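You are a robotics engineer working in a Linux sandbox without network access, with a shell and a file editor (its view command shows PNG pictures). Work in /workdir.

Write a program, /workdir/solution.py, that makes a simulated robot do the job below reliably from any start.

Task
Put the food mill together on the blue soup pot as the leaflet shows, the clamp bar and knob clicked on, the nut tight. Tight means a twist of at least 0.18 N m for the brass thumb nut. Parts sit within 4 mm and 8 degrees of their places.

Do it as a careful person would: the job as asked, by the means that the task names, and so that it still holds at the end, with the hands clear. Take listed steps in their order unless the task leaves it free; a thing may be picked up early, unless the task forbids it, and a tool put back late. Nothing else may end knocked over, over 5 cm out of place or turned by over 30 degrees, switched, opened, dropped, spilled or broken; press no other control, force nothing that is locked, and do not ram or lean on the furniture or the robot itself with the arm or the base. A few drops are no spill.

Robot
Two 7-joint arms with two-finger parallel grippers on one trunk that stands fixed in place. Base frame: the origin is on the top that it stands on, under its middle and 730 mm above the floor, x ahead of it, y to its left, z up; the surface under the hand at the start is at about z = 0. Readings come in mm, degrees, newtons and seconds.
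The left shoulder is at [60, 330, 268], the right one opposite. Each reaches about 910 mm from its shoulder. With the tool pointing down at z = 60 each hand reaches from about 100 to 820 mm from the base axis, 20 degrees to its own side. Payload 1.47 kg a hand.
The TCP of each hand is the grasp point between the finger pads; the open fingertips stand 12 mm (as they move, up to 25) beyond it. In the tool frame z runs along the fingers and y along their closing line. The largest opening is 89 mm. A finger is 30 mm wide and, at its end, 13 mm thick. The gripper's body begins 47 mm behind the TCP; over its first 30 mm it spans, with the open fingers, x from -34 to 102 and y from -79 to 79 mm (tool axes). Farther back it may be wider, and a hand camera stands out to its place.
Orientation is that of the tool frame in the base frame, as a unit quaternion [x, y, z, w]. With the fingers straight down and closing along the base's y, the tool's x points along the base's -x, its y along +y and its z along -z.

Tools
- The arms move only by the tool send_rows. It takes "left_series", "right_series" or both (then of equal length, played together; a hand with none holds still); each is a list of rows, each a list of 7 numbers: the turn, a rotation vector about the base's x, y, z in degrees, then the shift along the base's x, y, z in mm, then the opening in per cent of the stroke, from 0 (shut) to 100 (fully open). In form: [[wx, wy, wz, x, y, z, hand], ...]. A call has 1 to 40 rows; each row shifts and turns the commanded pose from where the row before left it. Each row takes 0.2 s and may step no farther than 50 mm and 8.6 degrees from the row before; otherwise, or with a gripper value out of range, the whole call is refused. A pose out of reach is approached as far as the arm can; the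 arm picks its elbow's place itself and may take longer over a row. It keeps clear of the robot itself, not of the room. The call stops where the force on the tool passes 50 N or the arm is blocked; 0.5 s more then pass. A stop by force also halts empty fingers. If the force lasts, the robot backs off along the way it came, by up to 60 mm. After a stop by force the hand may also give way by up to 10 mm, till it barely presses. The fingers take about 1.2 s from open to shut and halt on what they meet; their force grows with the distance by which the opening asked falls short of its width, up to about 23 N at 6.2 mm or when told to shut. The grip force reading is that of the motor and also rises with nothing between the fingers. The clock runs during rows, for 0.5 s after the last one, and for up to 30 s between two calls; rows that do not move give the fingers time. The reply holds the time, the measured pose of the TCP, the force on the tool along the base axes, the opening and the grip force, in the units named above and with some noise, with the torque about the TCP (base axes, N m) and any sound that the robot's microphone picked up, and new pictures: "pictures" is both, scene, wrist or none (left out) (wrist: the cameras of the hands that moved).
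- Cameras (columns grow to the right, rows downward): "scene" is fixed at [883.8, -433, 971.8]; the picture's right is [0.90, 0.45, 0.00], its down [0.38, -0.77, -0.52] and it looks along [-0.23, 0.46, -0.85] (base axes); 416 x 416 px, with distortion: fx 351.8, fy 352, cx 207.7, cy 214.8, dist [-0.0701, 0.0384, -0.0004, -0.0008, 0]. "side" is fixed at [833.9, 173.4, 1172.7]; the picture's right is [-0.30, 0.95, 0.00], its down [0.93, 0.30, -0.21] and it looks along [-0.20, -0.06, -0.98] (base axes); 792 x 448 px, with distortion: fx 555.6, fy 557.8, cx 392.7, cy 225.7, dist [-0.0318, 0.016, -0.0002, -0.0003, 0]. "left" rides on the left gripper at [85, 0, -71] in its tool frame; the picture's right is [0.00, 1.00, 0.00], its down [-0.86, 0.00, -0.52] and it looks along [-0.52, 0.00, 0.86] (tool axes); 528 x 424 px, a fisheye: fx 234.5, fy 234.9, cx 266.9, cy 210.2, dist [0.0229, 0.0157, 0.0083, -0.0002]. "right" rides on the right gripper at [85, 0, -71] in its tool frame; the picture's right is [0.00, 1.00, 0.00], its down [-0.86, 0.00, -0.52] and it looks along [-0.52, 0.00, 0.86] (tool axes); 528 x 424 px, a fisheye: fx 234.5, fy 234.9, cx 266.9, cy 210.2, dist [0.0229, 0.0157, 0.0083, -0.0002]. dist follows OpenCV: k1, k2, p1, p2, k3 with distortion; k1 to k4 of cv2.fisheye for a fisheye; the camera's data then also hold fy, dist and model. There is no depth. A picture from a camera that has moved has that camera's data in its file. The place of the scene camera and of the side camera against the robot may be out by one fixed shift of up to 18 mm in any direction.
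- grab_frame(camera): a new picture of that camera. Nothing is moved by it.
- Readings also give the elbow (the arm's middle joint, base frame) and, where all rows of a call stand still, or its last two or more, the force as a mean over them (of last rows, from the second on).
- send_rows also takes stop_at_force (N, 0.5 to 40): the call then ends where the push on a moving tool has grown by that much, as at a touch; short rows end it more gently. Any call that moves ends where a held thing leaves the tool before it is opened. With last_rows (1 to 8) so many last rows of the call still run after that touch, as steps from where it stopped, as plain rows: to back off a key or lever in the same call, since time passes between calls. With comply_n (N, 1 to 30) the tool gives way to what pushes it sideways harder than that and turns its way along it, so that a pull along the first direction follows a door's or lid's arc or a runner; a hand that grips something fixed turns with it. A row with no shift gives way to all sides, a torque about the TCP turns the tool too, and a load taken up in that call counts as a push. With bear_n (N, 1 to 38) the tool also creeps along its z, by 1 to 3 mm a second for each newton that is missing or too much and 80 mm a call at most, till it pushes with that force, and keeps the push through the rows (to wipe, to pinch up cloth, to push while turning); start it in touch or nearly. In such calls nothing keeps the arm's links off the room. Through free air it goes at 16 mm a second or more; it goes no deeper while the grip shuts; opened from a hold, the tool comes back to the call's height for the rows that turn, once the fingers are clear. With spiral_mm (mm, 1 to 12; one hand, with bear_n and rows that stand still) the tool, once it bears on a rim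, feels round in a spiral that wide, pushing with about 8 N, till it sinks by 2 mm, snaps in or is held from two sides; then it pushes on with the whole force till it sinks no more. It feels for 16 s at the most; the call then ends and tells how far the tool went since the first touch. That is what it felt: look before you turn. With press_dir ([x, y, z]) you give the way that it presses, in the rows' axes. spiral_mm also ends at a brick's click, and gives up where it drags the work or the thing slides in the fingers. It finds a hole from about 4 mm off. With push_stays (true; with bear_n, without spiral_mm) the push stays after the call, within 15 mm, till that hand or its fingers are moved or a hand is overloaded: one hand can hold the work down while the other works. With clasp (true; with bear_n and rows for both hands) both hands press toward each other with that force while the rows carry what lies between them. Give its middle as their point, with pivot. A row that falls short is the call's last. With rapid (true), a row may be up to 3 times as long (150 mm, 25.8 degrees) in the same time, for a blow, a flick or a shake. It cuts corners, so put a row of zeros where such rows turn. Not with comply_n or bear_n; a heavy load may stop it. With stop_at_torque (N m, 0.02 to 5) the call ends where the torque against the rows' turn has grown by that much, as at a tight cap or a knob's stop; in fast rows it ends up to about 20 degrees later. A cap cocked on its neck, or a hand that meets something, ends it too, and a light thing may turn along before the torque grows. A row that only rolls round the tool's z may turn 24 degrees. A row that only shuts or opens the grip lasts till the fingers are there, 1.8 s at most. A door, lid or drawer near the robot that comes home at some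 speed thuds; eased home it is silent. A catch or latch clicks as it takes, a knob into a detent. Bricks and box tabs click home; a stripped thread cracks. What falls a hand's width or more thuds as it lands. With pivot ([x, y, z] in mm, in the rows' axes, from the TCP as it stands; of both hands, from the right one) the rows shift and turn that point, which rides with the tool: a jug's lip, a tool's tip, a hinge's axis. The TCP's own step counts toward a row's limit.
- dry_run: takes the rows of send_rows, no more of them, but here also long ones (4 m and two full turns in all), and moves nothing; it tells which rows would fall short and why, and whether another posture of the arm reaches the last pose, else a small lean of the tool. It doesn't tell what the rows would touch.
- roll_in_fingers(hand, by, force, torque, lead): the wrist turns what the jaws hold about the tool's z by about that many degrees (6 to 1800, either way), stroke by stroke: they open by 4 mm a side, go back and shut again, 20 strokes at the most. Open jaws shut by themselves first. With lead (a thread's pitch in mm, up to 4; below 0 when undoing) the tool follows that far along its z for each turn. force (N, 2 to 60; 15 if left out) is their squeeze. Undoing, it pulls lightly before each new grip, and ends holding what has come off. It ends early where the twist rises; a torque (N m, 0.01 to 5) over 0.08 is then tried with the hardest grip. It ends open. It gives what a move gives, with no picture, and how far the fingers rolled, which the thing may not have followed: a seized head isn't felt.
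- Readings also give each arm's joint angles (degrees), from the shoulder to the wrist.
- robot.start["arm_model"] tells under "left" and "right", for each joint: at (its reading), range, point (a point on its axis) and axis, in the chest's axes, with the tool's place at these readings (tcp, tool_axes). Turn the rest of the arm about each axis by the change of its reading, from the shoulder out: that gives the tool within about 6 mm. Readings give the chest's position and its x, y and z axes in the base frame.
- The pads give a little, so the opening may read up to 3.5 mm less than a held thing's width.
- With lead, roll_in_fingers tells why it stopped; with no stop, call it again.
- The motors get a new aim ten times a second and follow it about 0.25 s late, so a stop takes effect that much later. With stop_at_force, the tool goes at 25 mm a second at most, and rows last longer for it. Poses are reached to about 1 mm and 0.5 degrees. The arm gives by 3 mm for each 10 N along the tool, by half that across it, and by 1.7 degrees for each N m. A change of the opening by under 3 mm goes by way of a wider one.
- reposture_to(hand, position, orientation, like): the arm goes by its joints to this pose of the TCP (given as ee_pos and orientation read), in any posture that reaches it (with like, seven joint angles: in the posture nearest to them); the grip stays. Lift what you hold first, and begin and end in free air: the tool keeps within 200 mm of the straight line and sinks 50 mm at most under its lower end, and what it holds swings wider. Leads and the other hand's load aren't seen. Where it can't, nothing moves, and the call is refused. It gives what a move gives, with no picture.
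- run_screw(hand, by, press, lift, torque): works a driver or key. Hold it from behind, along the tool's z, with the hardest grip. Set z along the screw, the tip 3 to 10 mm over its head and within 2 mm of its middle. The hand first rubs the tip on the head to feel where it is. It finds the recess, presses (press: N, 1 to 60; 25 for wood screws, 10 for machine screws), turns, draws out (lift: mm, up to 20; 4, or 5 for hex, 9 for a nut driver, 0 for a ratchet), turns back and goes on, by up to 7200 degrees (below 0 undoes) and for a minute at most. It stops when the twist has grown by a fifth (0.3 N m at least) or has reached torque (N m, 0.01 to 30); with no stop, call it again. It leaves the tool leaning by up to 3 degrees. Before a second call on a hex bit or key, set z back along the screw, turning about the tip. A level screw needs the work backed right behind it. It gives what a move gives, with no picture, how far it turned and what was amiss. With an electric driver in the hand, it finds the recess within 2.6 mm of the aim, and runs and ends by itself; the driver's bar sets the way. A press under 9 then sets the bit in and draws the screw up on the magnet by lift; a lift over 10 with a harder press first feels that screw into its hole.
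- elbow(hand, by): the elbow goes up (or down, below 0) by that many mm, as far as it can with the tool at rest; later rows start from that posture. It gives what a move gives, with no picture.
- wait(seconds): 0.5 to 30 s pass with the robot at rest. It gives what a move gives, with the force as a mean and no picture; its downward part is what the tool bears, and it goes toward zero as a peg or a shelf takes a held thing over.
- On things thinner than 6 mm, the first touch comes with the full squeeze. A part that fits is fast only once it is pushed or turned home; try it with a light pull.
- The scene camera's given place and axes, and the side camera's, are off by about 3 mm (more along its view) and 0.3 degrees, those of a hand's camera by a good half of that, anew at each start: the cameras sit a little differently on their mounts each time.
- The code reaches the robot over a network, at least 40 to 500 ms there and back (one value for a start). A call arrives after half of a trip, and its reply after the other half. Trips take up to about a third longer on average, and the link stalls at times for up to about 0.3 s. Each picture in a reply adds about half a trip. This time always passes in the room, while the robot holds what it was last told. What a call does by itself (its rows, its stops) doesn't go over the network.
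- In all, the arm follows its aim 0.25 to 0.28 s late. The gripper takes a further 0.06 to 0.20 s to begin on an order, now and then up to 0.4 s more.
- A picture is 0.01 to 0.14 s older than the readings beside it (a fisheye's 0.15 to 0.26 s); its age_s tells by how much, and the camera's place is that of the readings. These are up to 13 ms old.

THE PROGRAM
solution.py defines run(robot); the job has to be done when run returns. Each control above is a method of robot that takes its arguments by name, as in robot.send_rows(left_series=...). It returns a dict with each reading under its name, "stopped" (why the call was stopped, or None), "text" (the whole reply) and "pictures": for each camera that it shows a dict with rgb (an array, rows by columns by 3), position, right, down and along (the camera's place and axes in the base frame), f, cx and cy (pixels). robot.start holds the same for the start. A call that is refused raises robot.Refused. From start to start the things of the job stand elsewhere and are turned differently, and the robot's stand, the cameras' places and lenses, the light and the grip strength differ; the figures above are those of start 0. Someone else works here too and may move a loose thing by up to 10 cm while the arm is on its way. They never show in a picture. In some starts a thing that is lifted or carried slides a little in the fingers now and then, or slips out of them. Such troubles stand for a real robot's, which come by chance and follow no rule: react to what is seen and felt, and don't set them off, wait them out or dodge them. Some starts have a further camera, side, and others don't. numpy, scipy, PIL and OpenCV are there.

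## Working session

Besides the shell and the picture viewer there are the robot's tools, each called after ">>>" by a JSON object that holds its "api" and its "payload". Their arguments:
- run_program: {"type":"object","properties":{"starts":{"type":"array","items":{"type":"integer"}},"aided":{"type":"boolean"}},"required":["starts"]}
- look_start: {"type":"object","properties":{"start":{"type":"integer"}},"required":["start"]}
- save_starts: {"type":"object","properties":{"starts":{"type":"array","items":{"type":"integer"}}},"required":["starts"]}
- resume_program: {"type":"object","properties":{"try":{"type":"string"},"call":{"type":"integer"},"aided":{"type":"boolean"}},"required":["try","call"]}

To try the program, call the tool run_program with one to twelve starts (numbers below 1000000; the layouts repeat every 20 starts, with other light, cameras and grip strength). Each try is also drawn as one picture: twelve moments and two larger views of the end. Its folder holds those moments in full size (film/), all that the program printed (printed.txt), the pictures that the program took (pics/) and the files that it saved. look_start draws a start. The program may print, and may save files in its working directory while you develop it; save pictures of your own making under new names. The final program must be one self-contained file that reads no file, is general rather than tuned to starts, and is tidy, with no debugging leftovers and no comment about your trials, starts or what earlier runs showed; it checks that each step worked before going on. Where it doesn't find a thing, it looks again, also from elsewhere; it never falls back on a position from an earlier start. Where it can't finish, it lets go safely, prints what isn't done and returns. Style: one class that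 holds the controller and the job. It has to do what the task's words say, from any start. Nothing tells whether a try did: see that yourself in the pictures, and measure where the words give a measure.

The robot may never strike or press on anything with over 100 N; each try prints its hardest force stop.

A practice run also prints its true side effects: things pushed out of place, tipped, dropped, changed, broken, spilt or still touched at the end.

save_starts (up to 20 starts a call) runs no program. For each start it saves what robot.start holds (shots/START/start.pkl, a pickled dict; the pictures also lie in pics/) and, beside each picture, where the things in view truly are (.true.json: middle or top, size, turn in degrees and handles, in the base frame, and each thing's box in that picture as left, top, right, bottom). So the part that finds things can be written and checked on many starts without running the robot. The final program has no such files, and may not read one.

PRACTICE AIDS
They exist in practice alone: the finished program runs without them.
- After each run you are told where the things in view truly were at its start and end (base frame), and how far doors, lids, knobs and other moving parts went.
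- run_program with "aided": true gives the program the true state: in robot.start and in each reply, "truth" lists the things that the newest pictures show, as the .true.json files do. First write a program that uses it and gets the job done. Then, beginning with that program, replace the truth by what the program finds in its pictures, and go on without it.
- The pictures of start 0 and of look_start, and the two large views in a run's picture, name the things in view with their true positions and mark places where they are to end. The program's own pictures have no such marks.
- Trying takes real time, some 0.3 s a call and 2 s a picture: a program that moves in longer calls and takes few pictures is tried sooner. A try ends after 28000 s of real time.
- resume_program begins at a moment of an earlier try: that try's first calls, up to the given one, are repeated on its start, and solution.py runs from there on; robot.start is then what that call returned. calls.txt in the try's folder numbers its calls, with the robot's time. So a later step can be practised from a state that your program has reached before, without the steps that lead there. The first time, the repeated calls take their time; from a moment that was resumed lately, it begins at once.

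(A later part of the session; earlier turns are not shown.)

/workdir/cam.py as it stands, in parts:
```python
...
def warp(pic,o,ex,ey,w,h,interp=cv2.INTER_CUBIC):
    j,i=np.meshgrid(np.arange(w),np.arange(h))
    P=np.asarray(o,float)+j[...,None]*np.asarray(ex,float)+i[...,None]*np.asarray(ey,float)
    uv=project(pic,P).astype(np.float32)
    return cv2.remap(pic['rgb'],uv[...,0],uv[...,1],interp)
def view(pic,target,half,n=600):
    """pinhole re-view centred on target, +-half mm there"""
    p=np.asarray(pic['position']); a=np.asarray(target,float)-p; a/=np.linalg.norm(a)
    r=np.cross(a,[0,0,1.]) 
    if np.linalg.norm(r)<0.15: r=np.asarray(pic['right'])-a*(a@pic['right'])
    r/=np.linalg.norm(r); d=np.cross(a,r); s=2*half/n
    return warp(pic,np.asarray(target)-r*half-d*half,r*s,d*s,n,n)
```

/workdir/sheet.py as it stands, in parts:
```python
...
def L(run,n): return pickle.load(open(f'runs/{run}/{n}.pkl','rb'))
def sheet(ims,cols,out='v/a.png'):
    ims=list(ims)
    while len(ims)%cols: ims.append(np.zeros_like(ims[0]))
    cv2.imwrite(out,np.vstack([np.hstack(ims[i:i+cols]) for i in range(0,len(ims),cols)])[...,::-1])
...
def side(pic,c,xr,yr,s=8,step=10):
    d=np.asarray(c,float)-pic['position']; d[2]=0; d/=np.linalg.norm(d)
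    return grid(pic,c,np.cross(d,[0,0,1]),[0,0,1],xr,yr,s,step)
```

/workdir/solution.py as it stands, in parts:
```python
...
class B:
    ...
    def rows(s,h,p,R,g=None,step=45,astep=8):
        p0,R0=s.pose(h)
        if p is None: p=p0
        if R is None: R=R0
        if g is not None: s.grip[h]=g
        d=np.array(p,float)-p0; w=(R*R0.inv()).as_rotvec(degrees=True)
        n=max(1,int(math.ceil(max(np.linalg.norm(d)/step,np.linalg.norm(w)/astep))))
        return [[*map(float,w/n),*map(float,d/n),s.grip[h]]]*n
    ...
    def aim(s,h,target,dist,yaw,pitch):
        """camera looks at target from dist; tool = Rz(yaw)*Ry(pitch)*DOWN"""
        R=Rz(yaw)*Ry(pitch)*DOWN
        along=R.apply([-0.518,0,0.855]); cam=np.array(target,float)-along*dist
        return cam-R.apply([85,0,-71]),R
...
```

View /workdir/v/a.png

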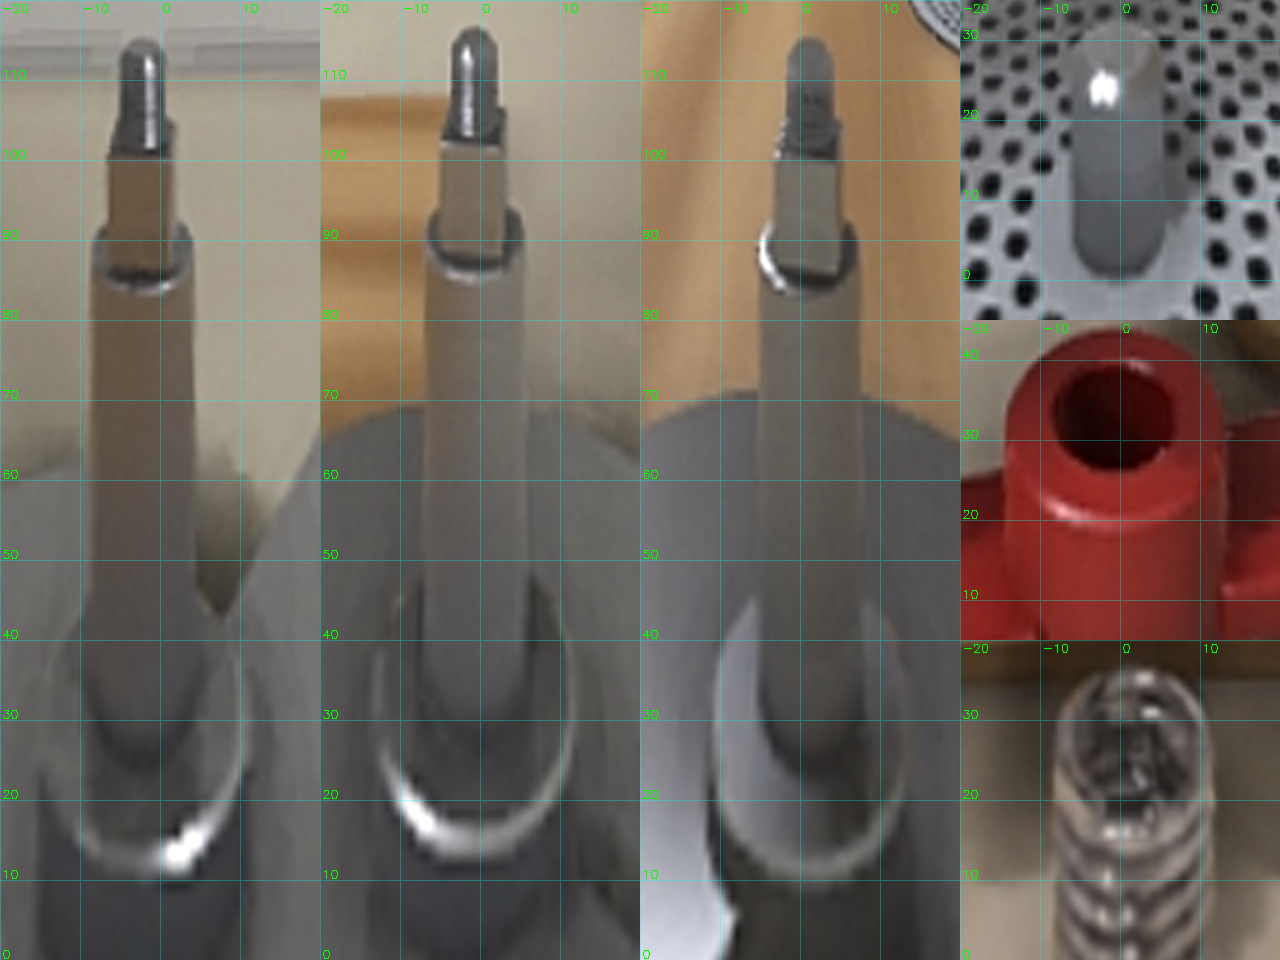

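```bash
cd /workdir; python3 -c "
from sheet import *
import glob
np.set_printoptions(precision=3,suppress=True)
def lab(rgb):
    l=np.log(rgb.astype(np.float32)+10); return np.stack([l.mean(-1),l[...,0]-l[...,1],(l[...,0]+l[...,1])/2-l[...,2]],-1)
def mode(p):
    f=lab(cv2.GaussianBlur(p['rgb'],(0,0),1.5))[:330]; m=(f[...,0]>4.4)&(f[...,2]<0.33)&(f[...,2]>0.02)
    H,xe,ye=np.histogram2d(f[m][:,1],f[m][:,2],bins=(60,60),range=((-.1,.2),(0,.36)))
    H=cv2.GaussianBlur(H,(0,0),1); i,j=np.unravel_index(H.argmax(),H.shape); 
    b=lab(p['rgb'][385:410,220:310].reshape(-1,3).mean(0))
    return np.array([xe[i],ye[j]]),b
for n in ['disc0','disc2','paddle0','paddle1','arm0','arm1','arm2','bar1','bar2','pot1','pot2','hopper1','knob0','knob1','knob2','spring1','spring2']:
    print(n,*mode(L('004_start8',n)))
ims=[]
for s in range(20):
    d=pickle.load(open(f'shots/{s}/start.pkl','rb'))
    print(s,*mode(d['pictures']['left']),*mode(d['pictures']['right']))
    if s in (0,1,5,8):
      for h in ('left','right'):
        p=d['pictures'][h]; m,_=mode(p)
        q=warp(p,[300,-560,10],[0,1.6,0],[1.6,0,0],750,290) if 0 else warp(p,[300,(-150 if h=='left' else -560),10],[0,1.5,0],[1.5,0,0],500,300)
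        f=lab(q); ims+= [q,np.repeat(np.clip(128+(f[...,2]-m[1])*600,0,255)[...,None],3,2).astype(np.uint8),np.repeat(np.clip(128+(f[...,1]-m[0])*600,0,255)[...,None],3,2).astype(np.uint8)]
sheet(ims[6:21],3)
"
```

```text
disc0 [0.04 0.09] [ 5.373  0.002 -0.027]
disc2 [0.045 0.12 ] [ 5.4    0.014 -0.009]
paddle0 [0.045 0.12 ] [ 5.329  0.019 -0.006]
paddle1 [0.04  0.114] [ 5.408  0.006 -0.01 ]
arm0 [0.085 0.102] [ 5.396  0.021 -0.007]
arm1 [0.04  0.102] [ 5.364  0.005 -0.019]
arm2 [0.04  0.108] [ 5.295  0.009 -0.01 ]
bar1 [0.04  0.102] [ 5.355  0.004 -0.023]
bar2 [0.04  0.096] [ 5.405  0.02  -0.011]
pot1 [0.035 0.09 ] [ 5.455  0.011 -0.013]
pot2 [0.04  0.114] [ 5.42   0.007 -0.018]
hopper1 [0.085 0.138] [5.223 0.058 0.029]
knob0 [0.1   0.168] [4.933 0.095 0.116]
knob1 [0.09  0.144] [5.212 0.065 0.03 ]
knob2 [0.085 0.138] [5.218 0.059 0.034]
spring1 [0.085 0.138] [5.19  0.055 0.02 ]
spring2 [0.085 0.138] [5.171 0.057 0.029]
0 [0.05  0.084] [4.81  0.057 0.081] [0.07  0.162] [4.673 0.064 0.096]
1 [0.06  0.102] [4.74  0.039 0.016] [0.06 0.12] [4.797 0.048 0.043]
2 [0.045 0.054] [4.693 0.048 0.042] [0.09  0.162] [4.739 0.073 0.079]
3 [0.035 0.06 ] [4.536 0.042 0.06 ] [0.05  0.126] [4.783 0.036 0.042]
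4 [0.04  0.096] [ 4.584  0.009 -0.012] [0.03 0.06] [ 4.525  0.027 -0.008]
5 [0.025 0.102] [4.726 0.027 0.086] [0.06  0.162] [4.795 0.047 0.086]
6 [0.035 0.084] [4.707 0.04  0.064] [0.08  0.096] [4.655 0.085 0.088]
7 [0.085 0.192] [4.544 0.056 0.079] [0.095 0.162] [4.559 0.076 0.069]
8 [0.015 0.03 ] [4.84  0.015 0.012] [0.09  0.144] [4.513 0.081 0.072]
9 [0.115 0.174] [4.525 0.081 0.062] [0.005 0.072] [ 4.459 -0.013 -0.024]
10 [0.035 0.036] [4.431 0.037 0.019] [0.06 0.09] [4.639 0.042 0.007]
11 [0.15  0.258] [4.821 0.121 0.144] [0.135 0.222] [4.547 0.127 0.139]
12 [0.1   0.198] [4.762 0.081 0.11 ] [0.09 0.15] [4.722 0.076 0.074]
13 [0.075 0.168] [4.71  0.056 0.07 ] [0.08 0.15] [4.61  0.066 0.066]
14 [0.07  0.114] [4.545 0.073 0.119] [0.09  0.204] [4.474 0.08  0.108]
15 [0.02 0.09] [ 4.779 -0.006 -0.004] [0.025 0.078] [ 4.842  0.006 -0.008]
16 [0.055 0.078] [4.812 0.055 0.07 ] [0.045 0.168] [4.562 0.03  0.082]
17 [0.05  0.102] [4.708 0.056 0.106] [0.07  0.162] [4.742 0.051 0.071]
18 [0.01  0.024] [4.558 0.01  0.019] [0.065 0.138] [4.584 0.052 0.053]
19 [0.045 0.054] [4.647 0.043 0.032] [0.07  0.144] [4.681 0.058 0.072]
```

View /workdir/v/a.png

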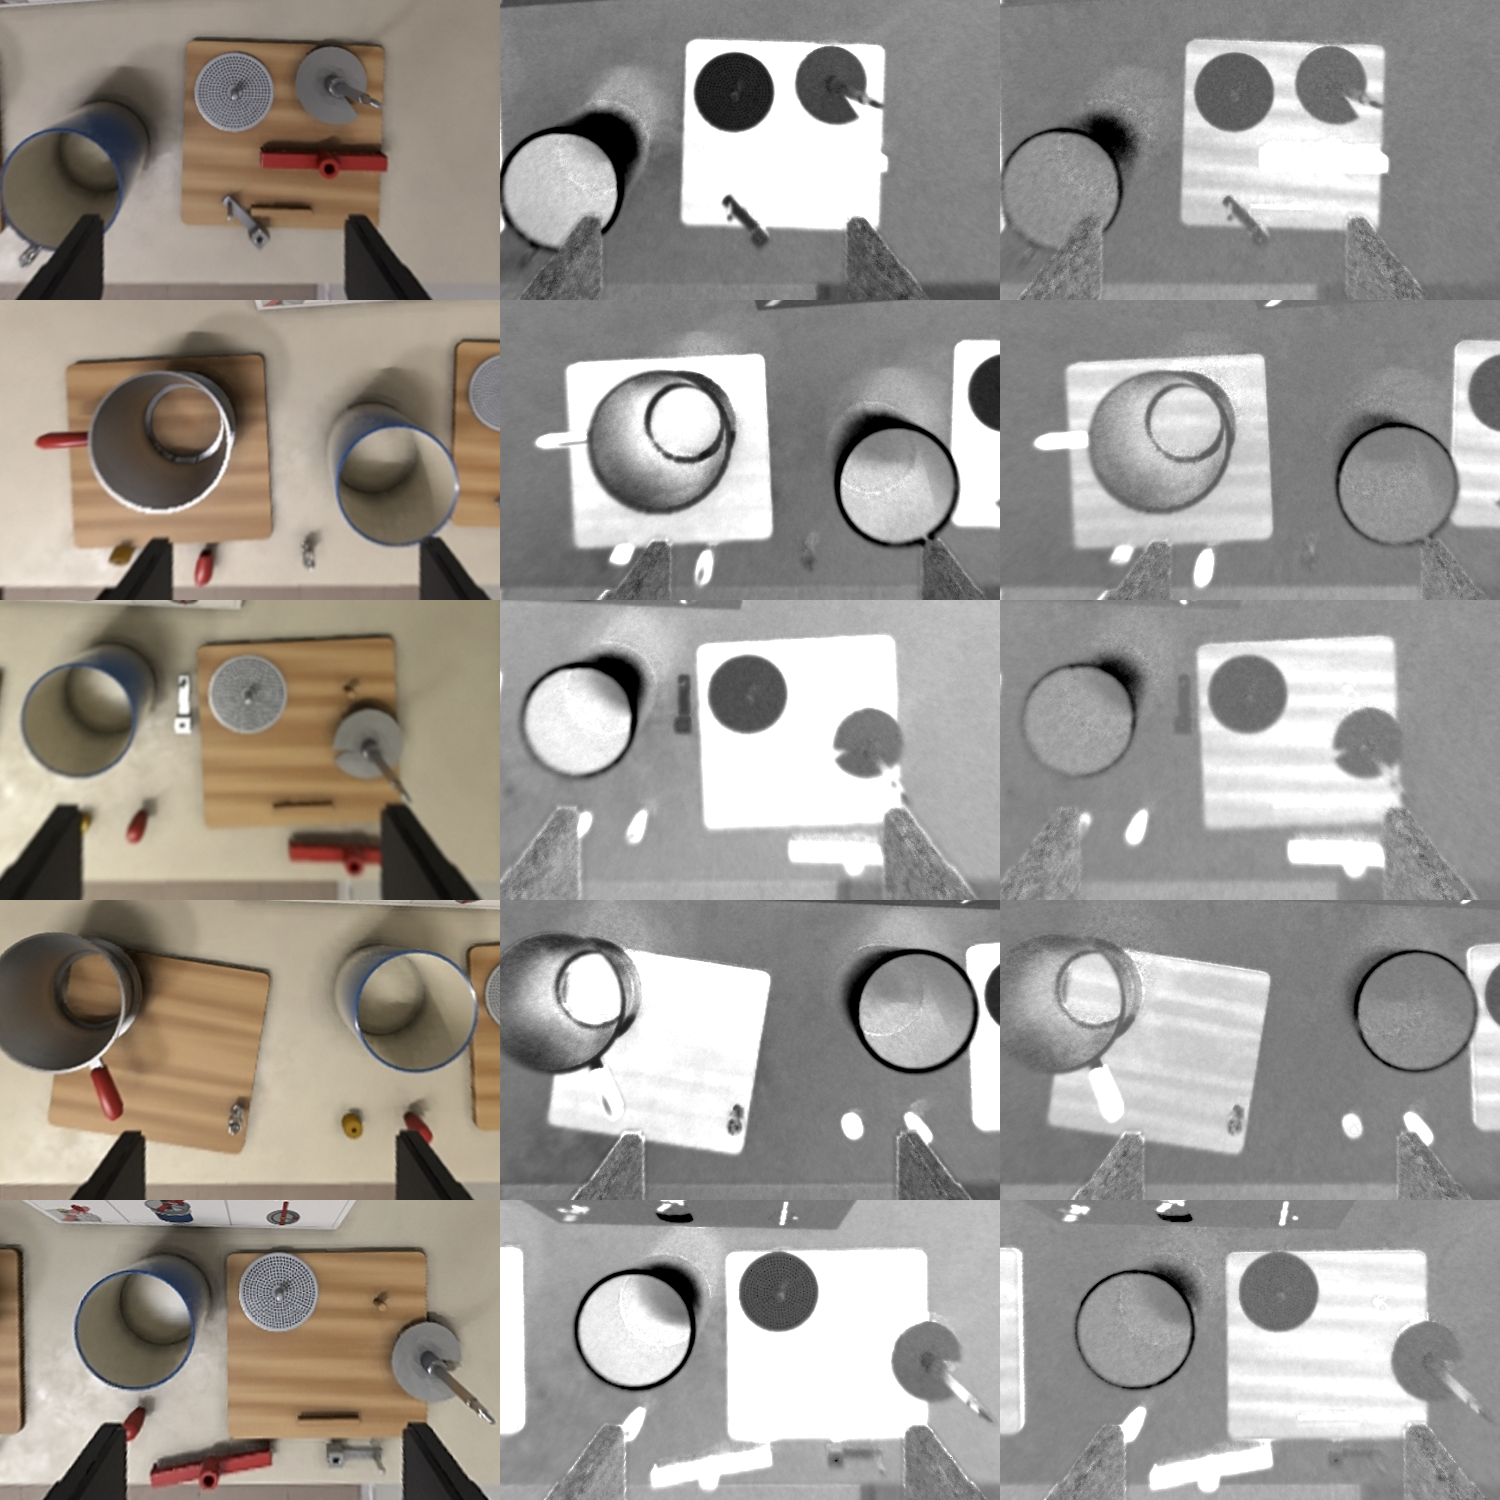

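```bash
cd /workdir; mkdir -p src; cat > src/a_geometry.py <<'EOF'
"""Put the food mill together on the blue soup pot.

Lengths are in mm and angles in degrees. A pose is a 4 x 4 matrix. Every part has a small solid
model, whose pose is found by fitting the model's edges to the hand cameras' pictures.
"""
import itertools
import math
from types import SimpleNamespace

import cv2
import numpy as np
from scipy.spatial.transform import Rotation

# ---------------------------------------------------------------------------------------- poses

X, Y, Z = np.eye(3)


def unit(v):
    return v / (np.linalg.norm(v, axis=-1, keepdims=True) + 1e-12)


def shift(x=0.0, y=0.0, z=0.0):
    pose = np.eye(4)
    pose[:3, 3] = x, y, z
    return pose


def turn(vector):
    """The pose that turns by a rotation vector."""
    pose = np.eye(4)
    pose[:3, :3] = cv2.Rodrigues(np.radians(np.asarray(vector, float)))[0]
    return pose


def inverse(pose):
    return np.linalg.inv(pose)


def carry(pose, points):
    return np.asarray(points, float) @ pose[:3, :3].T + pose[:3, 3]


def rotation_of(pose):
    return Rotation.from_matrix(pose[:3, :3]).as_rotvec(degrees=True)


def placed(pose, position):
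    """The same orientation at another position."""
    pose = pose.copy()
    pose[:3, 3] = position
    return pose


def heading(vector):
    return math.degrees(math.atan2(vector[1], vector[0]))


def wrap(angle, period=360.0):
    return (angle + period / 2) % period - period / 2


def angle_between(a, b):
    return math.degrees(math.acos(np.clip(unit(a) @ unit(b), -1, 1)))


def tilt_of(pose):
    return angle_between(pose[:3, 2], Z)


def swing(a, b):
    """The shortest turn from direction a to direction b."""
    axis = np.cross(a, b)
    if np.linalg.norm(axis) < 1e-9:
        axis = np.cross(a, X if abs(a[0]) < 0.9 else Y)
    return turn(unit(axis) * angle_between(a, b))


def yaw_of(pose):
    return heading((swing(pose[:3, 2], Z) @ pose)[:3, 0])


def level(position, yaw=0.0):
    return placed(turn(Z * yaw), position)


def apart(a, b):
    return float(np.linalg.norm(a[:3, 3] - b[:3, 3]))


# --------------------------------------------------------------------------------------- solids


def lathe(profile, x=0.0, lying=False):
    """A solid of revolution from an anticlockwise (r, z) outline, about z at x, or lying along x."""
    frame = shift(z=x) @ turn(Y * 90) if lying else shift(x)
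    start = np.array(profile, float)
    end = np.roll(start, -1, axis=0)
    normal = unit((end - start) @ np.array([[0.0, -1.0], [1.0, 0.0]]))
    return SimpleNamespace(frame=frame, back=inverse(frame), start=start, end=end, normal=normal)


def rod(radius, bottom, top, x=0.0):
    return lathe([(0, bottom), (radius, bottom), (radius, top), (0, top)], x)


def tube(bore, radius, bottom, top):
    return lathe([(bore, bottom), (radius, bottom), (radius, top), (bore, top)])


def box(xs, ys, zs):
    return np.array([xs, ys, zs], float).T


def solid(lathes=(), boxes=(), lines=(), step=1.5):
    """A model: solids of revolution, boxes, and further edges given as polylines."""
    segments = [(a, b) for line in lines for a, b in zip(line[:-1], line[1:])]
    for low, high in boxes:
        corners = [np.where(pick, high, low) for pick in itertools.product((0, 1), repeat=3)]
        segments += [(a, b) for a, b in itertools.combinations(corners, 2) if np.sum(a != b) == 1]
    points, tangents = [np.zeros((0, 3))], [np.zeros((0, 3))]
    for a, b in segments:
        a, b = np.array(a, float), np.array(b, float)
        points.append(between(a, b, step))
        tangents.append(np.tile(unit(b - a), (len(points[-1]), 1)))
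    return SimpleNamespace(lathes=list(lathes), boxes=list(boxes), step=step,
                           points=np.vstack(points), tangents=np.vstack(tangents))


def between(a, b, step):
    count = max(1, round(np.linalg.norm(b - a) / step))
    return a + (b - a) * ((np.arange(count) + 0.5) / count)[:, None]


def ring(radius, z, step):
    """Points and tangents of a circle about the z axis."""
    angle = np.linspace(0, 2 * np.pi, max(8, round(2 * np.pi * radius / step)), endpoint=False)
    cos, sin = np.cos(angle), np.sin(angle)
    return np.c_[radius * cos, radius * sin, z + 0 * cos], np.c_[-sin, cos, 0 * cos]


def lathe_edges(body, eye, step):
    """The creases and outlines of a solid of revolution as seen from eye."""
    eye = carry(body.back, eye)
    reach, bearing = math.hypot(eye[0], eye[1]) + 1e-9, math.atan2(eye[1], eye[0])
    points, tangents = [], []
    for i, ((r0, z0), (r1, z1), normal) in enumerate(zip(body.start, body.end, body.normal)):
        if r0 > 0:
            circle, along = ring(r0, z0, step)
            before = body.normal[i - 1]
            if before @ normal > 0.8:
                sight = np.c_[circle[:, :2] @ eye[:2] / r0 - r0, eye[2] - circle[:, 2]]
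                outline = (sight @ before) * (sight @ normal) < 0
                circle, along = circle[outline], along[outline]
            points.append(circle)
            tangents.append(along)
        if normal[0] > 1e-6:
            cos = (r0 + normal[1] / normal[0] * (z0 - eye[2])) / reach
            for angle in (bearing - math.acos(cos), bearing + math.acos(cos)) if abs(cos) < 1 else ():
                out = np.array([math.cos(angle), math.sin(angle), 0.0])
                a, b = out * (r0 + 0.02) + Z * z0, out * (r1 + 0.02) + Z * z1
                points.append(between(a, b, step))
                tangents.append(np.tile(unit(b - a), (len(points[-1]), 1)))
    return carry(body.frame, np.vstack(points)), np.vstack(tangents) @ body.frame[:3, :3].T


def hidden(model, points, eye):
    """Which of the points the model hides from eye (all in the model's frame)."""
    result = np.zeros(len(points), bool)
    length = np.linalg.norm(eye - points, axis=1, keepdims=True)
    with np.errstate(all="ignore"):
        for low, high in model.boxes:
            way = (eye - points) / length
            t0, t1 = (low + 0.02 - points) / way, (high - 0.02 - points) / way
            enter = np.maximum(np.minimum(t0, t1).max(axis=1), 0)
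            result |= np.minimum(np.maximum(t0, t1).min(axis=1), length[:, 0]) > enter + 0.3
        for body in model.lathes:
            p = carry(body.back, points)
            way = (carry(body.back, eye) - p) / length
            (r0, z0), (r1, z1) = body.start.T, body.end.T
            z1 = np.where(z1 == z0, z0 + 1e-3, z1)
            slope = (r1 - r0) / (z1 - z0)
            r, dr = r0 + slope * (p[:, 2:] - z0), slope * way[:, 2:]
            a = (way[:, :2] ** 2).sum(axis=1, keepdims=True) - dr * dr
            b = (p[:, :2] * way[:, :2]).sum(axis=1, keepdims=True) - r * dr
            c = (p[:, :2] ** 2).sum(axis=1, keepdims=True) - r * r
            root = np.sqrt(b * b - a * c)
            for t in ((-b - root) / a, (-b + root) / a):
                share = (p[:, 2:] + t * way[:, 2:] - z0) / (z1 - z0)
                result |= ((t > 0.5) & (t < length) & (share > 0) & (share < 1) & (r0 + r1 > 0)).any(axis=1)
    return result


def visible_edges(model, eye):
    parts = [(model.points, model.tangents)] + [lathe_edges(body, eye, model.step) for body in model.lathes]
    points, tangents = np.vstack([p for p, _ in parts]), np.vstack([t for _, t in parts])
    seen = ~hidden(model, points, eye)
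    return points[seen], tangents[seen]


def distance(model, points):
    """The distance of points from the model's surface, below zero inside a box."""
    result = np.full(len(points), np.inf)
    for low, high in model.boxes:
        out = np.maximum(low - points, points - high)
        result = np.minimum(result, np.linalg.norm(np.maximum(out, 0), axis=1) + np.minimum(out.max(axis=1), 0))
    for body in model.lathes:
        p = carry(body.back, points)
        flat = np.c_[np.hypot(p[:, 0], p[:, 1]), p[:, 2]][:, None] - body.start
        edge = body.end - body.start
        share = np.clip((flat * edge).sum(axis=2) / (edge * edge).sum(axis=1), 0, 1)
        result = np.minimum(result, np.linalg.norm(flat - share[..., None] * edge, axis=2).min(axis=1))
    return result


def surface(model, step):
    """Points spread over the model's surface."""
    points = [model.points[::max(1, round(step / model.step))]]
    for low, high in model.boxes:
        axes = [np.linspace(a, b, 2 + int((b - a) / step)) for a, b in zip(low, high)]
        grid = np.stack(np.meshgrid(*axes), axis=-1).reshape(-1, 3)
        points.append(grid[((grid == low) | (grid == high)).any(axis=1)])
    for body in model.lathes:
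        for a, b in zip(body.start, body.end):
            points += [carry(body.frame, ring(r, z, step)[0]) for r, z in [a, *between(a, b, step)] if r > 0]
    return np.vstack(points)
EOF
cat > src/c_vision.py <<'EOF'


# --------------------------------------------------------------------------------------- vision

CHANNELS = np.array([[1 / 3, 1 / 3, 1 / 3], [1.2, -1.2, 0], [0.8, 0.8, -1.6]], np.float32)


def make_view(picture, camera, covers=()):
    """A picture with its camera's pose, its gradients, and the posed solids in front of it."""
    rgb = picture["rgb"].astype(np.float32)
    smooth = cv2.GaussianBlur(rgb, (0, 0), 0.6) @ CHANNELS.T
    scale = 1 / (cv2.GaussianBlur(smooth[..., 0], (0, 0), 2.0) + 40)[..., None]
    slopes = [cv2.Scharr(smooth, cv2.CV_32F, *order) * scale / 32 for order in ((1, 0), (0, 1))]
    return SimpleNamespace(rgb=rgb, slopes=slopes, camera=camera, covers=list(covers), k=picture["dist"],
                           focal=np.array([picture["f"], picture["fy"]]),
                           centre=np.array([picture["cx"], picture["cy"]]))


def project(view, points):
    """The pixels of points in a fisheye view."""
    p = (points - view.camera[:3, 3]) @ view.camera[:3, :3]
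    radius = np.hypot(p[..., 0], p[..., 1]) + 1e-9
    angle = np.arctan2(radius, p[..., 2])
    square, k = angle * angle, view.k
    bent = angle * (1 + square * (k[0] + square * (k[1] + square * (k[2] + square * k[3]))))
    return p[..., :2] * (bent / radius)[..., None] * view.focal + view.centre


def sample(image, pixels):
    """The image's values at an array of pixels with two or three dimensions."""
    flat = pixels.reshape(len(pixels), -1, 2).astype(np.float32)
    values = cv2.remap(image, flat, None, cv2.INTER_LINEAR)
    return values.reshape(pixels.shape[:-1] + image.shape[2:])


def in_sight(view, points, others=()):
    pixels = project(view, points)
    seen = (np.linalg.norm(pixels - view.centre, axis=1) < 258) & (pixels[:, 1] > 4) & (pixels[:, 1] < 335)
    for model, pose in [*view.covers, *others]:
        back = inverse(pose)
        seen[seen] = ~hidden(model, carry(back, points[seen]), carry(back, view.camera[:3, 3]))
    return seen


def edge_evidence(model, pose, view, reach, others):
    """For each visible edge point: how it moves with the pose, and the edges found across it."""
    points, tangents = visible_edges(model, carry(inverse(pose), view.camera[:3, 3]))
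    seen = in_sight(view, carry(pose, points), others)
    points, tangents = points[seen], tangents[seen]
    offsets = np.arange(-2 * reach - 1, 2 * reach + 1.5) / 2
    if not len(points):
        return np.zeros((0, 6)), np.zeros((0, len(offsets) - 2)), np.zeros((0, len(offsets) - 2))
    pixels = project(view, carry(pose, points))
    by_axis = np.stack([project(view, carry(pose, points + 0.1 * axis)) - pixels for axis in (X, Y, Z)], 1) * 10
    along = np.einsum("na,nap->np", tangents, by_axis)
    share = np.minimum(np.linalg.norm(along, axis=1) * model.step / 2, 1)
    along = unit(along)
    across = along @ np.array([[0.0, 1.0], [-1.0, 0.0]])
    motion = np.einsum("nap,np->na", by_axis, across)
    jacobian = np.c_[motion, np.cross(points - model.middle, motion) * np.pi / 180]
    probes = pixels[:, None] + offsets[:, None] * across[:, None]
    gx, gy = (sample(slope, probes) for slope in view.slopes)
    square = ((gx * across[:, :1, None] + gy * across[:, 1:, None]) ** 2).sum(axis=2)
    strength = np.sqrt(square) * (square / ((gx * gx + gy * gy).sum(axis=2) + 1e-12)) ** 2
    left, here, right = np.sqrt(square[:, :-2]), np.sqrt(square[:, 1:-1]), np.sqrt(square[:, 2:])
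    peak = (here > left) & (here >= right)
    places = offsets[1:-1] + peak * 0.25 * (right - left) / np.maximum(2 * here - left - right, 1e-9)
    strength = strength[:, 1:-1] ** 1.5
    return jacobian * np.sqrt(share)[:, None], places * 1.0, peak * strength / (strength + 0.025 ** 1.5), share
EOF
python3 - <<'EOF'
import re
s=open('/workdir/src/c_vision.py').read()
s=s.replace('''        return np.zeros((0, 6)), np.zeros((0, len(offsets) - 2)), np.zeros((0, len(offsets) - 2))
''','''        return None
''')
s=s.replace("return jacobian * np.sqrt(share)[:, None], places * 1.0, peak * strength / (strength + 0.025 ** 1.5), share","return jacobian, places, peak * strength / (strength + 0.025 ** 1.5), share")
s+='''

def nudged(model, pose, change):
    """The pose after a shift and a turn about the model's middle, both in the model's axes."""
    return pose @ shift(*(model.middle + change[:3])) @ turn(change[3:]) @ shift(*-model.middle)


def fit_edges(model, pose, views, spread, reaches=(8, 4, 2), others=()):
    """Fit a pose to the views' edges. spread: how far it may be off along and about its own axes.

    Gives the pose and the share of the model's edges that the pictures bear out.
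    """
    prior = np.diag(1 / np.square(spread))
    total, score = np.zeros(6), 0.0
    for reach in reaches:
        found = [e for e in (edge_evidence(model, pose, view, reach, others) for view in views) if e]
        if not found:
            return pose, 0.0
        jacobian, places, strength, share = (np.concatenate(item) for item in zip(*found))
        change = np.zeros(6)
        for width in np.geomspace(reach / 2, max(reach / 5, 0.6), 8):
            belief = strength * np.exp(-0.5 * ((places - (jacobian @ change)[:, None]) / width) ** 2)
            mass = belief.sum(axis=1) + 1e-9
            weighted = jacobian.T * (share * mass / (mass + 0.25)) / (6 * width ** 2 + 2)
            change = np.linalg.solve(weighted @ jacobian + prior,
                                     weighted @ ((belief * places).sum(axis=1) / mass) - prior @ total)
        near = strength * np.exp(-0.5 * ((places - (jacobian @ change)[:, None]) / 0.8) ** 2)
        score = float(near.max(axis=1) @ share / (share.sum() + 5))
        pose, total = nudged(model, pose, change), total + change
    return pose, score
'''
open('/workdir/src/c_vision.py','w').write(s)
s=open('/workdir/src/a_geometry.py').read()
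s=s.replace('''    return SimpleNamespace(lathes=list(lathes), boxes=list(boxes), step=step,
                           points=np.vstack(points), tangents=np.vstack(tangents))
''','''    model = SimpleNamespace(lathes=list(lathes), boxes=list(boxes), step=step,
                            points=np.vstack(points), tangents=np.vstack(tangents))
    model.skin = surface(model, 2.5 * step)
    model.middle = (model.skin.min(axis=0) + model.skin.max(axis=0)) / 2
    return model
''')
open('/workdir/src/a_geometry.py','w').write(s)
EOF
cat > dev.py <<'EOF'
import glob,pickle,json,sys,time
import numpy as np
np.set_printoptions(precision=2,suppress=True,linewidth=170)
for _f in sorted(glob.glob('/workdir/src/*.py')): exec(compile(open(_f).read(),_f,'exec'))
def L(run,n): return pickle.load(open(f'/workdir/runs/{run}/{n}.pkl','rb'))
def campose(p):
    T=np.eye(4); M=np.array([p['right'],p['down'],p['along']]).T; u,_,vt=np.linalg.svd(M); T[:3,:3]=u@vt; T[:3,3]=p['position']; return T
def sheet(ims,cols,out='/workdir/v/a.png'):
    ims=[np.clip(i,0,255).astype(np.uint8) for i in ims]
    ims=[np.repeat(i[...,None],3,2) if i.ndim==2 else i for i in ims]
    while len(ims)%cols: ims.append(np.zeros_like(ims[0]))
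    cv2.imwrite(out,np.vstack([np.hstack(ims[i:i+cols]) for i in range(0,len(ims),cols)])[...,::-1])
def overlay(view,items,n=400,others=(),pad=8,label=None,dots=True):
    px=[]
    for m,pose in items:
        p,_=visible_edges(m,carry(inverse(pose),view.camera[:3,3])); p=carry(pose,p)
        px.append(project(view,p[in_sight(view,p,others)]))
    allp=px[0] if len(px[0]) else project(view,carry(items[0][1],items[0][0].skin))
    lo,hi=allp.min(0),allp.max(0); c=(lo+hi)/2; h=(hi-lo).max()/2+pad; s=n/(2*h)
    M=np.array([[s,0,-(c[0]-h)*s],[0,s,-(c[1]-h)*s]])
    im=np.clip(cv2.warpAffine(view.rgb,M,(n,n),flags=cv2.INTER_CUBIC),0,255).astype(np.uint8)
    for q,col in zip(px,[(0,255,0),(0,255,255),(255,0,255)]*5):
        for u in (q-(c-h))*s if dots else []: cv2.circle(im,(int(u[0]*16),int(u[1]*16)),14,col,-1,cv2.LINE_AA,4)
    if label: cv2.putText(im,label,(4,16),0,0.5,(255,255,0),1)
    return im
def desc(T): return f"{T[:3,3]} yaw {yaw_of(T):.1f} tilt {tilt_of(T):.1f}"
EOF
cat > t1.py <<'EOF'
from dev import *
r='004_start8'
MOUNT=np.eye(4); a=math.radians(31.15)
MOUNT[:3,:3]=np.array([[0,1,0],[-math.cos(a),0,-math.sin(a)],[-math.sin(a),0,math.cos(a)]]).T; MOUNT[:3,3]=[85.17,0,-70.2]
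d=pickle.load(open('shots/8/start.pkl','rb'))
al=[]
for s in range(20):
    d=pickle.load(open(f'shots/{s}/start.pkl','rb'))
    for h in('left','right'):
        R=Rotation.from_quat(d[h+'_orientation']); al.append(R.inv().apply(d['pictures'][h]['along']))
print(np.degrees(np.arctan2(-np.array(al)[:,0],np.array(al)[:,2])).mean())
pot=solid([lathe([(0,0),(71,0),(71,90),(68,90),(68,3),(0,3)])],step=3)
disc=solid([rod(59,0,3),lathe([(0,3),(5.5,3),(5.5,23),(3.5,26),(0,26)])],step=2)
ims=[]
for m,nm,T in((pot,'pot',level([456,93,0])),(disc,'disc',level([439,267,9]))):
  for i in range(4):
    p=L(r,f'{nm}{i}'); v=make_view(p,campose(p))
    t=time.time(); T1,sc=fit_edges(m,T,[v],[5,5,5,.01,.01,.01]); print(desc(T1),sc,time.time()-t)
    ims.append(overlay(v,[(m,T1)],380))
sheet(ims,4)
EOF
python3 t1.py
```

```text
31.12449957897102
[453.91  93.83   0.32] yaw -0.0 tilt 0.0 0.5150651839109999 0.00893259048461914
[452.95  92.19   0.1 ] yaw -0.0 tilt 0.0 0.5261943969081396 0.00849604606628418
[454.09  92.2    0.39] yaw 0.0 tilt 0.0 0.7240036287881471 0.007927417755126953
[454.63  90.9   -0.28] yaw -0.0 tilt 0.0 0.5258203154400205 0.008731842041015625
[436.6  268.23   9.5 ] yaw 0.0 tilt 0.0 0.6584981676217603 0.008601665496826172
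[435.98 266.75   9.44] yaw 0.0 tilt 0.0 0.7071501147773226 0.00795125961303711
[437.89 266.63   9.94] yaw -0.0 tilt 0.0 0.7911712389660944 0.006127834320068359
[438.38 266.62   9.51] yaw 0.0 tilt 0.0 0.6975066028230714 0.007720232009887695
```

View /workdir/v/a.png

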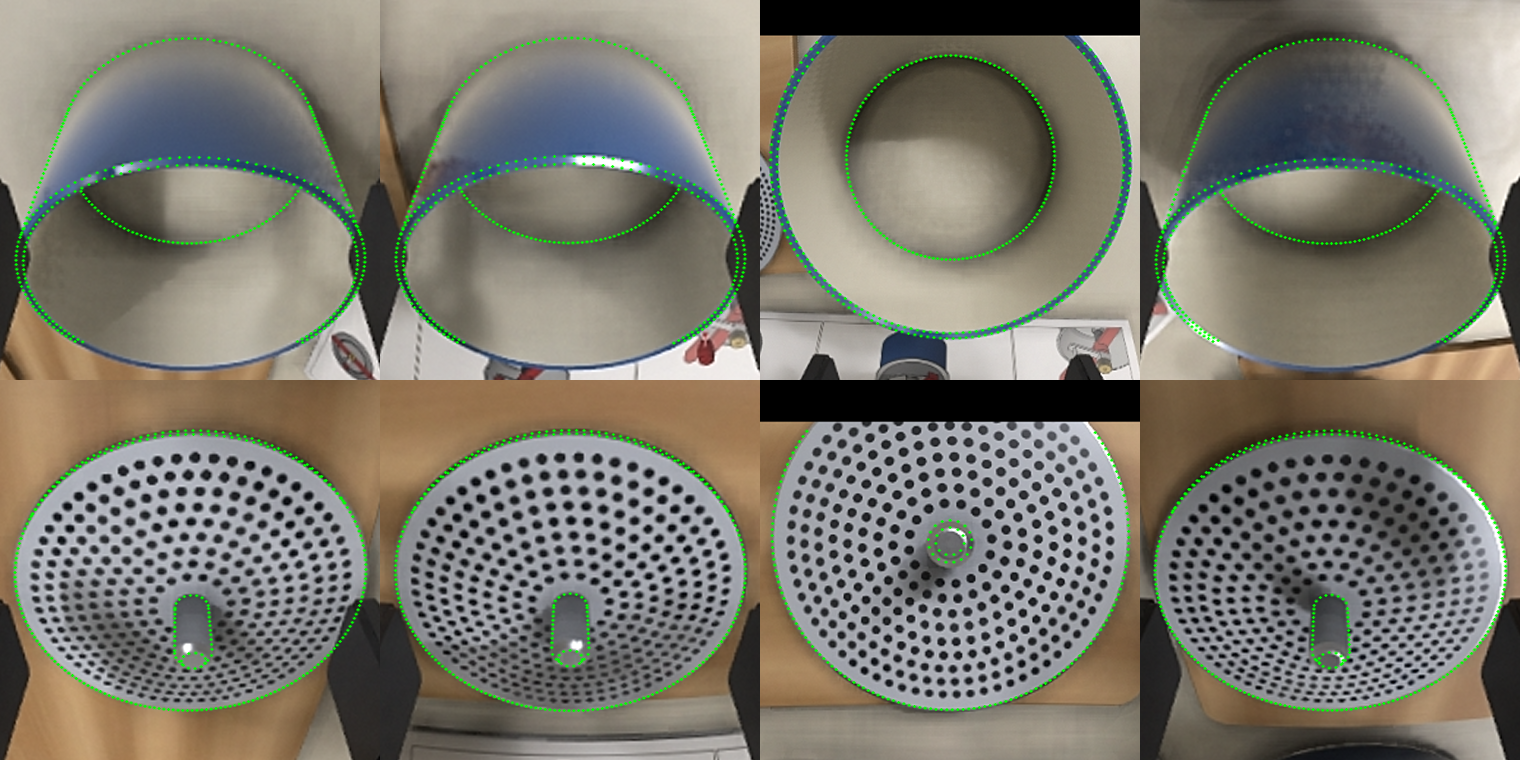

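```bash
cd /workdir; cat > lib1.py <<'EOF'
import pickle
DOWN=turn(Y*180)
class B:
    def __init__(s,robot):
        s.r=robot; s.last=robot.start; s.aim={h:s.tool(h) for h in('left','right')}; s.op={h:min(100,s.last[h+'_finger_gap']/.89) for h in s.aim}
    def tool(s,h):
        T=np.eye(4); T[:3,:3]=Rotation.from_quat(s.last[h+'_orientation']).as_matrix(); T[:3,3]=s.last[h+'_ee_pos']; return T
    def send(s,h,rows,**kw):
        for i in range(0,len(rows),40):
            s.last=s.r.send_rows(**{h+'_series':rows[i:i+40]},**kw)
            if s.last['stopped'] or 'bear_n' in kw or 'comply_n' in kw:
                s.aim[h]=s.tool(h); break
        for l in s.last['text'].split('\n'):
            if not any(l.startswith(k) for k in('time_s','left_','right_','chest')) and 'allow a turn' not in l and 'so far' not in l: print('   !',l)
        return s.last
    def go(s,h,T,op=None,step=45,astep=8,still=0,**kw):
        if op is not None: s.op[h]=op
        d=T[:3,3]-s.aim[h][:3,3]; w=rotation_of(T@inverse(s.aim[h]))
        n=max(1,int(math.ceil(max(np.linalg.norm(d)/step,np.linalg.norm(w)/astep))))
        s.aim[h]=T.copy()
        return s.send(h,[[*map(float,w/n),*map(float,d/n),s.op[h]]]*n+[[0,0,0,0,0,0,s.op[h]]]*still,**kw)
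    def rel(s,h,d,**kw): return s.go(h,shift(*d)@s.aim[h],**kw)
    def exact(s,h,T,**kw):
        s.go(h,T,still=2,**kw); s.aim[h]=s.tool(h); s.go(h,T,still=2); s.aim[h]=s.tool(h)
    def grip(s,h,op):
        s.op[h]=op; return s.send(h,[[0,0,0,0,0,0,op]])
    def shot(s,h,name):
        r=s.send(h,[[0,0,0,0,0,0,s.op[h]]]*2,pictures='wrist')
        pic=dict(r['pictures'][h]); pic['tool']=s.tool(h); pic['gap']=r[h+'_finger_gap']; pic['hand']=h; pic['truth']=r.get('truth')
        pickle.dump(pic,open(name+'.pkl','wb')); return pic
    def yaw(s,h):
        T=s.aim[h]; p=T[:3,3]; y=yaw_of(T@DOWN); j=s.last[h+'_joint angles'][6]
        az=math.degrees(math.atan2(p[1]-(330 if h=='left' else -330),p[0]-60))
        est= az+180+j if h=='left' else az-180-j
        return y+360*round((est-y)/360)
    def fly(s,h,p,yaw,pitch=0,op=None,safe=200,step=45):
        p0=s.aim[h][:3,3]; y0=s.yaw(h); z=max(safe,p[2])
        if p0[2]<z-5: s.go(h,placed(s.aim[h],[p0[0],p0[1],z]),step=step)
        p0=s.aim[h][:3,3]; n=int(abs(yaw-y0)//150)+1
        for i in range(1,n+1):
            s.go(h,level(p0+(np.array([p[0],p[1],z])-p0)*i/n,y0+(yaw-y0)*i/n)@DOWN,op,step=step)
        s.go(h,level(p,yaw)@turn(Y*pitch)@DOWN,step=step)
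    def truth(s): return {t['name'].split()[-1]:t for t in (s.last.get('truth') or s.r.start['truth'])}
    def st(s,h,tag=''):
        l=s.last; print(tag,h,l['time_s'],l[h+'_ee_pos'],'F',l[h+'_wrist_force'],'T',l[h+'_ft_torque'],'gap',l[h+'_finger_gap'],l[h+'_gripper_force'])
EOF
cat > exp.py <<'EOF'
def run(robot):
    b=B(robot); T=b.truth(); pot=np.array(T['pot']['centre'])
    b.fly('right',[350,-480,330],-90,safe=330)
    for h in('left','right'):
        sg=1 if h=='left' else -1; k=0
        for yaw,back,z in((90,-60,135),(180,-60,135),(270,-60,135),(270,40,230),(180,40,230),(90,40,230)):
            f=turn(Z*sg*yaw)[:3,0]; b.fly(h,[*(pot[:2]+f[:2]*back),z],sg*yaw,safe=135); b.shot(h,f'cal_{h}{k}'); k+=1
        if h=='left':
            for op in (100,75,50,30,15,0):
                b.grip(h,op); b.shot(h,f'gap{op}'); b.st(h,op)
            b.grip(h,100)
            b.fly('left',[400,480,330],90,safe=230)
    h='right'
    for nm in('knob','nut'):
        t=T[nm]; c=np.array(t['centre']); k=0
        for yaw,back,z in((90,-10,35),(180,-30,15),(180,85,40),(270,-10,35)):
            f=turn(Z*-yaw)[:3,0]; b.fly(h,[*(c[:2]+f[:2]*back),z+c[2]],-yaw,safe=170); b.shot(h,f'{nm}{k}'); k+=1
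    c=np.array(T['board']['centre'])
    b.fly(h,[380,-50,60],-90,safe=170)
    for op in (100,75,50,30,15,0):
        b.grip(h,op); b.rel(h,[0,0,-50],stop_at_force=3,step=2); b.st(h,op); b.rel(h,[0,0,20])
EOF
cat src/a_geometry.py lib1.py exp.py > solution.py
```

```text
(no output)
```

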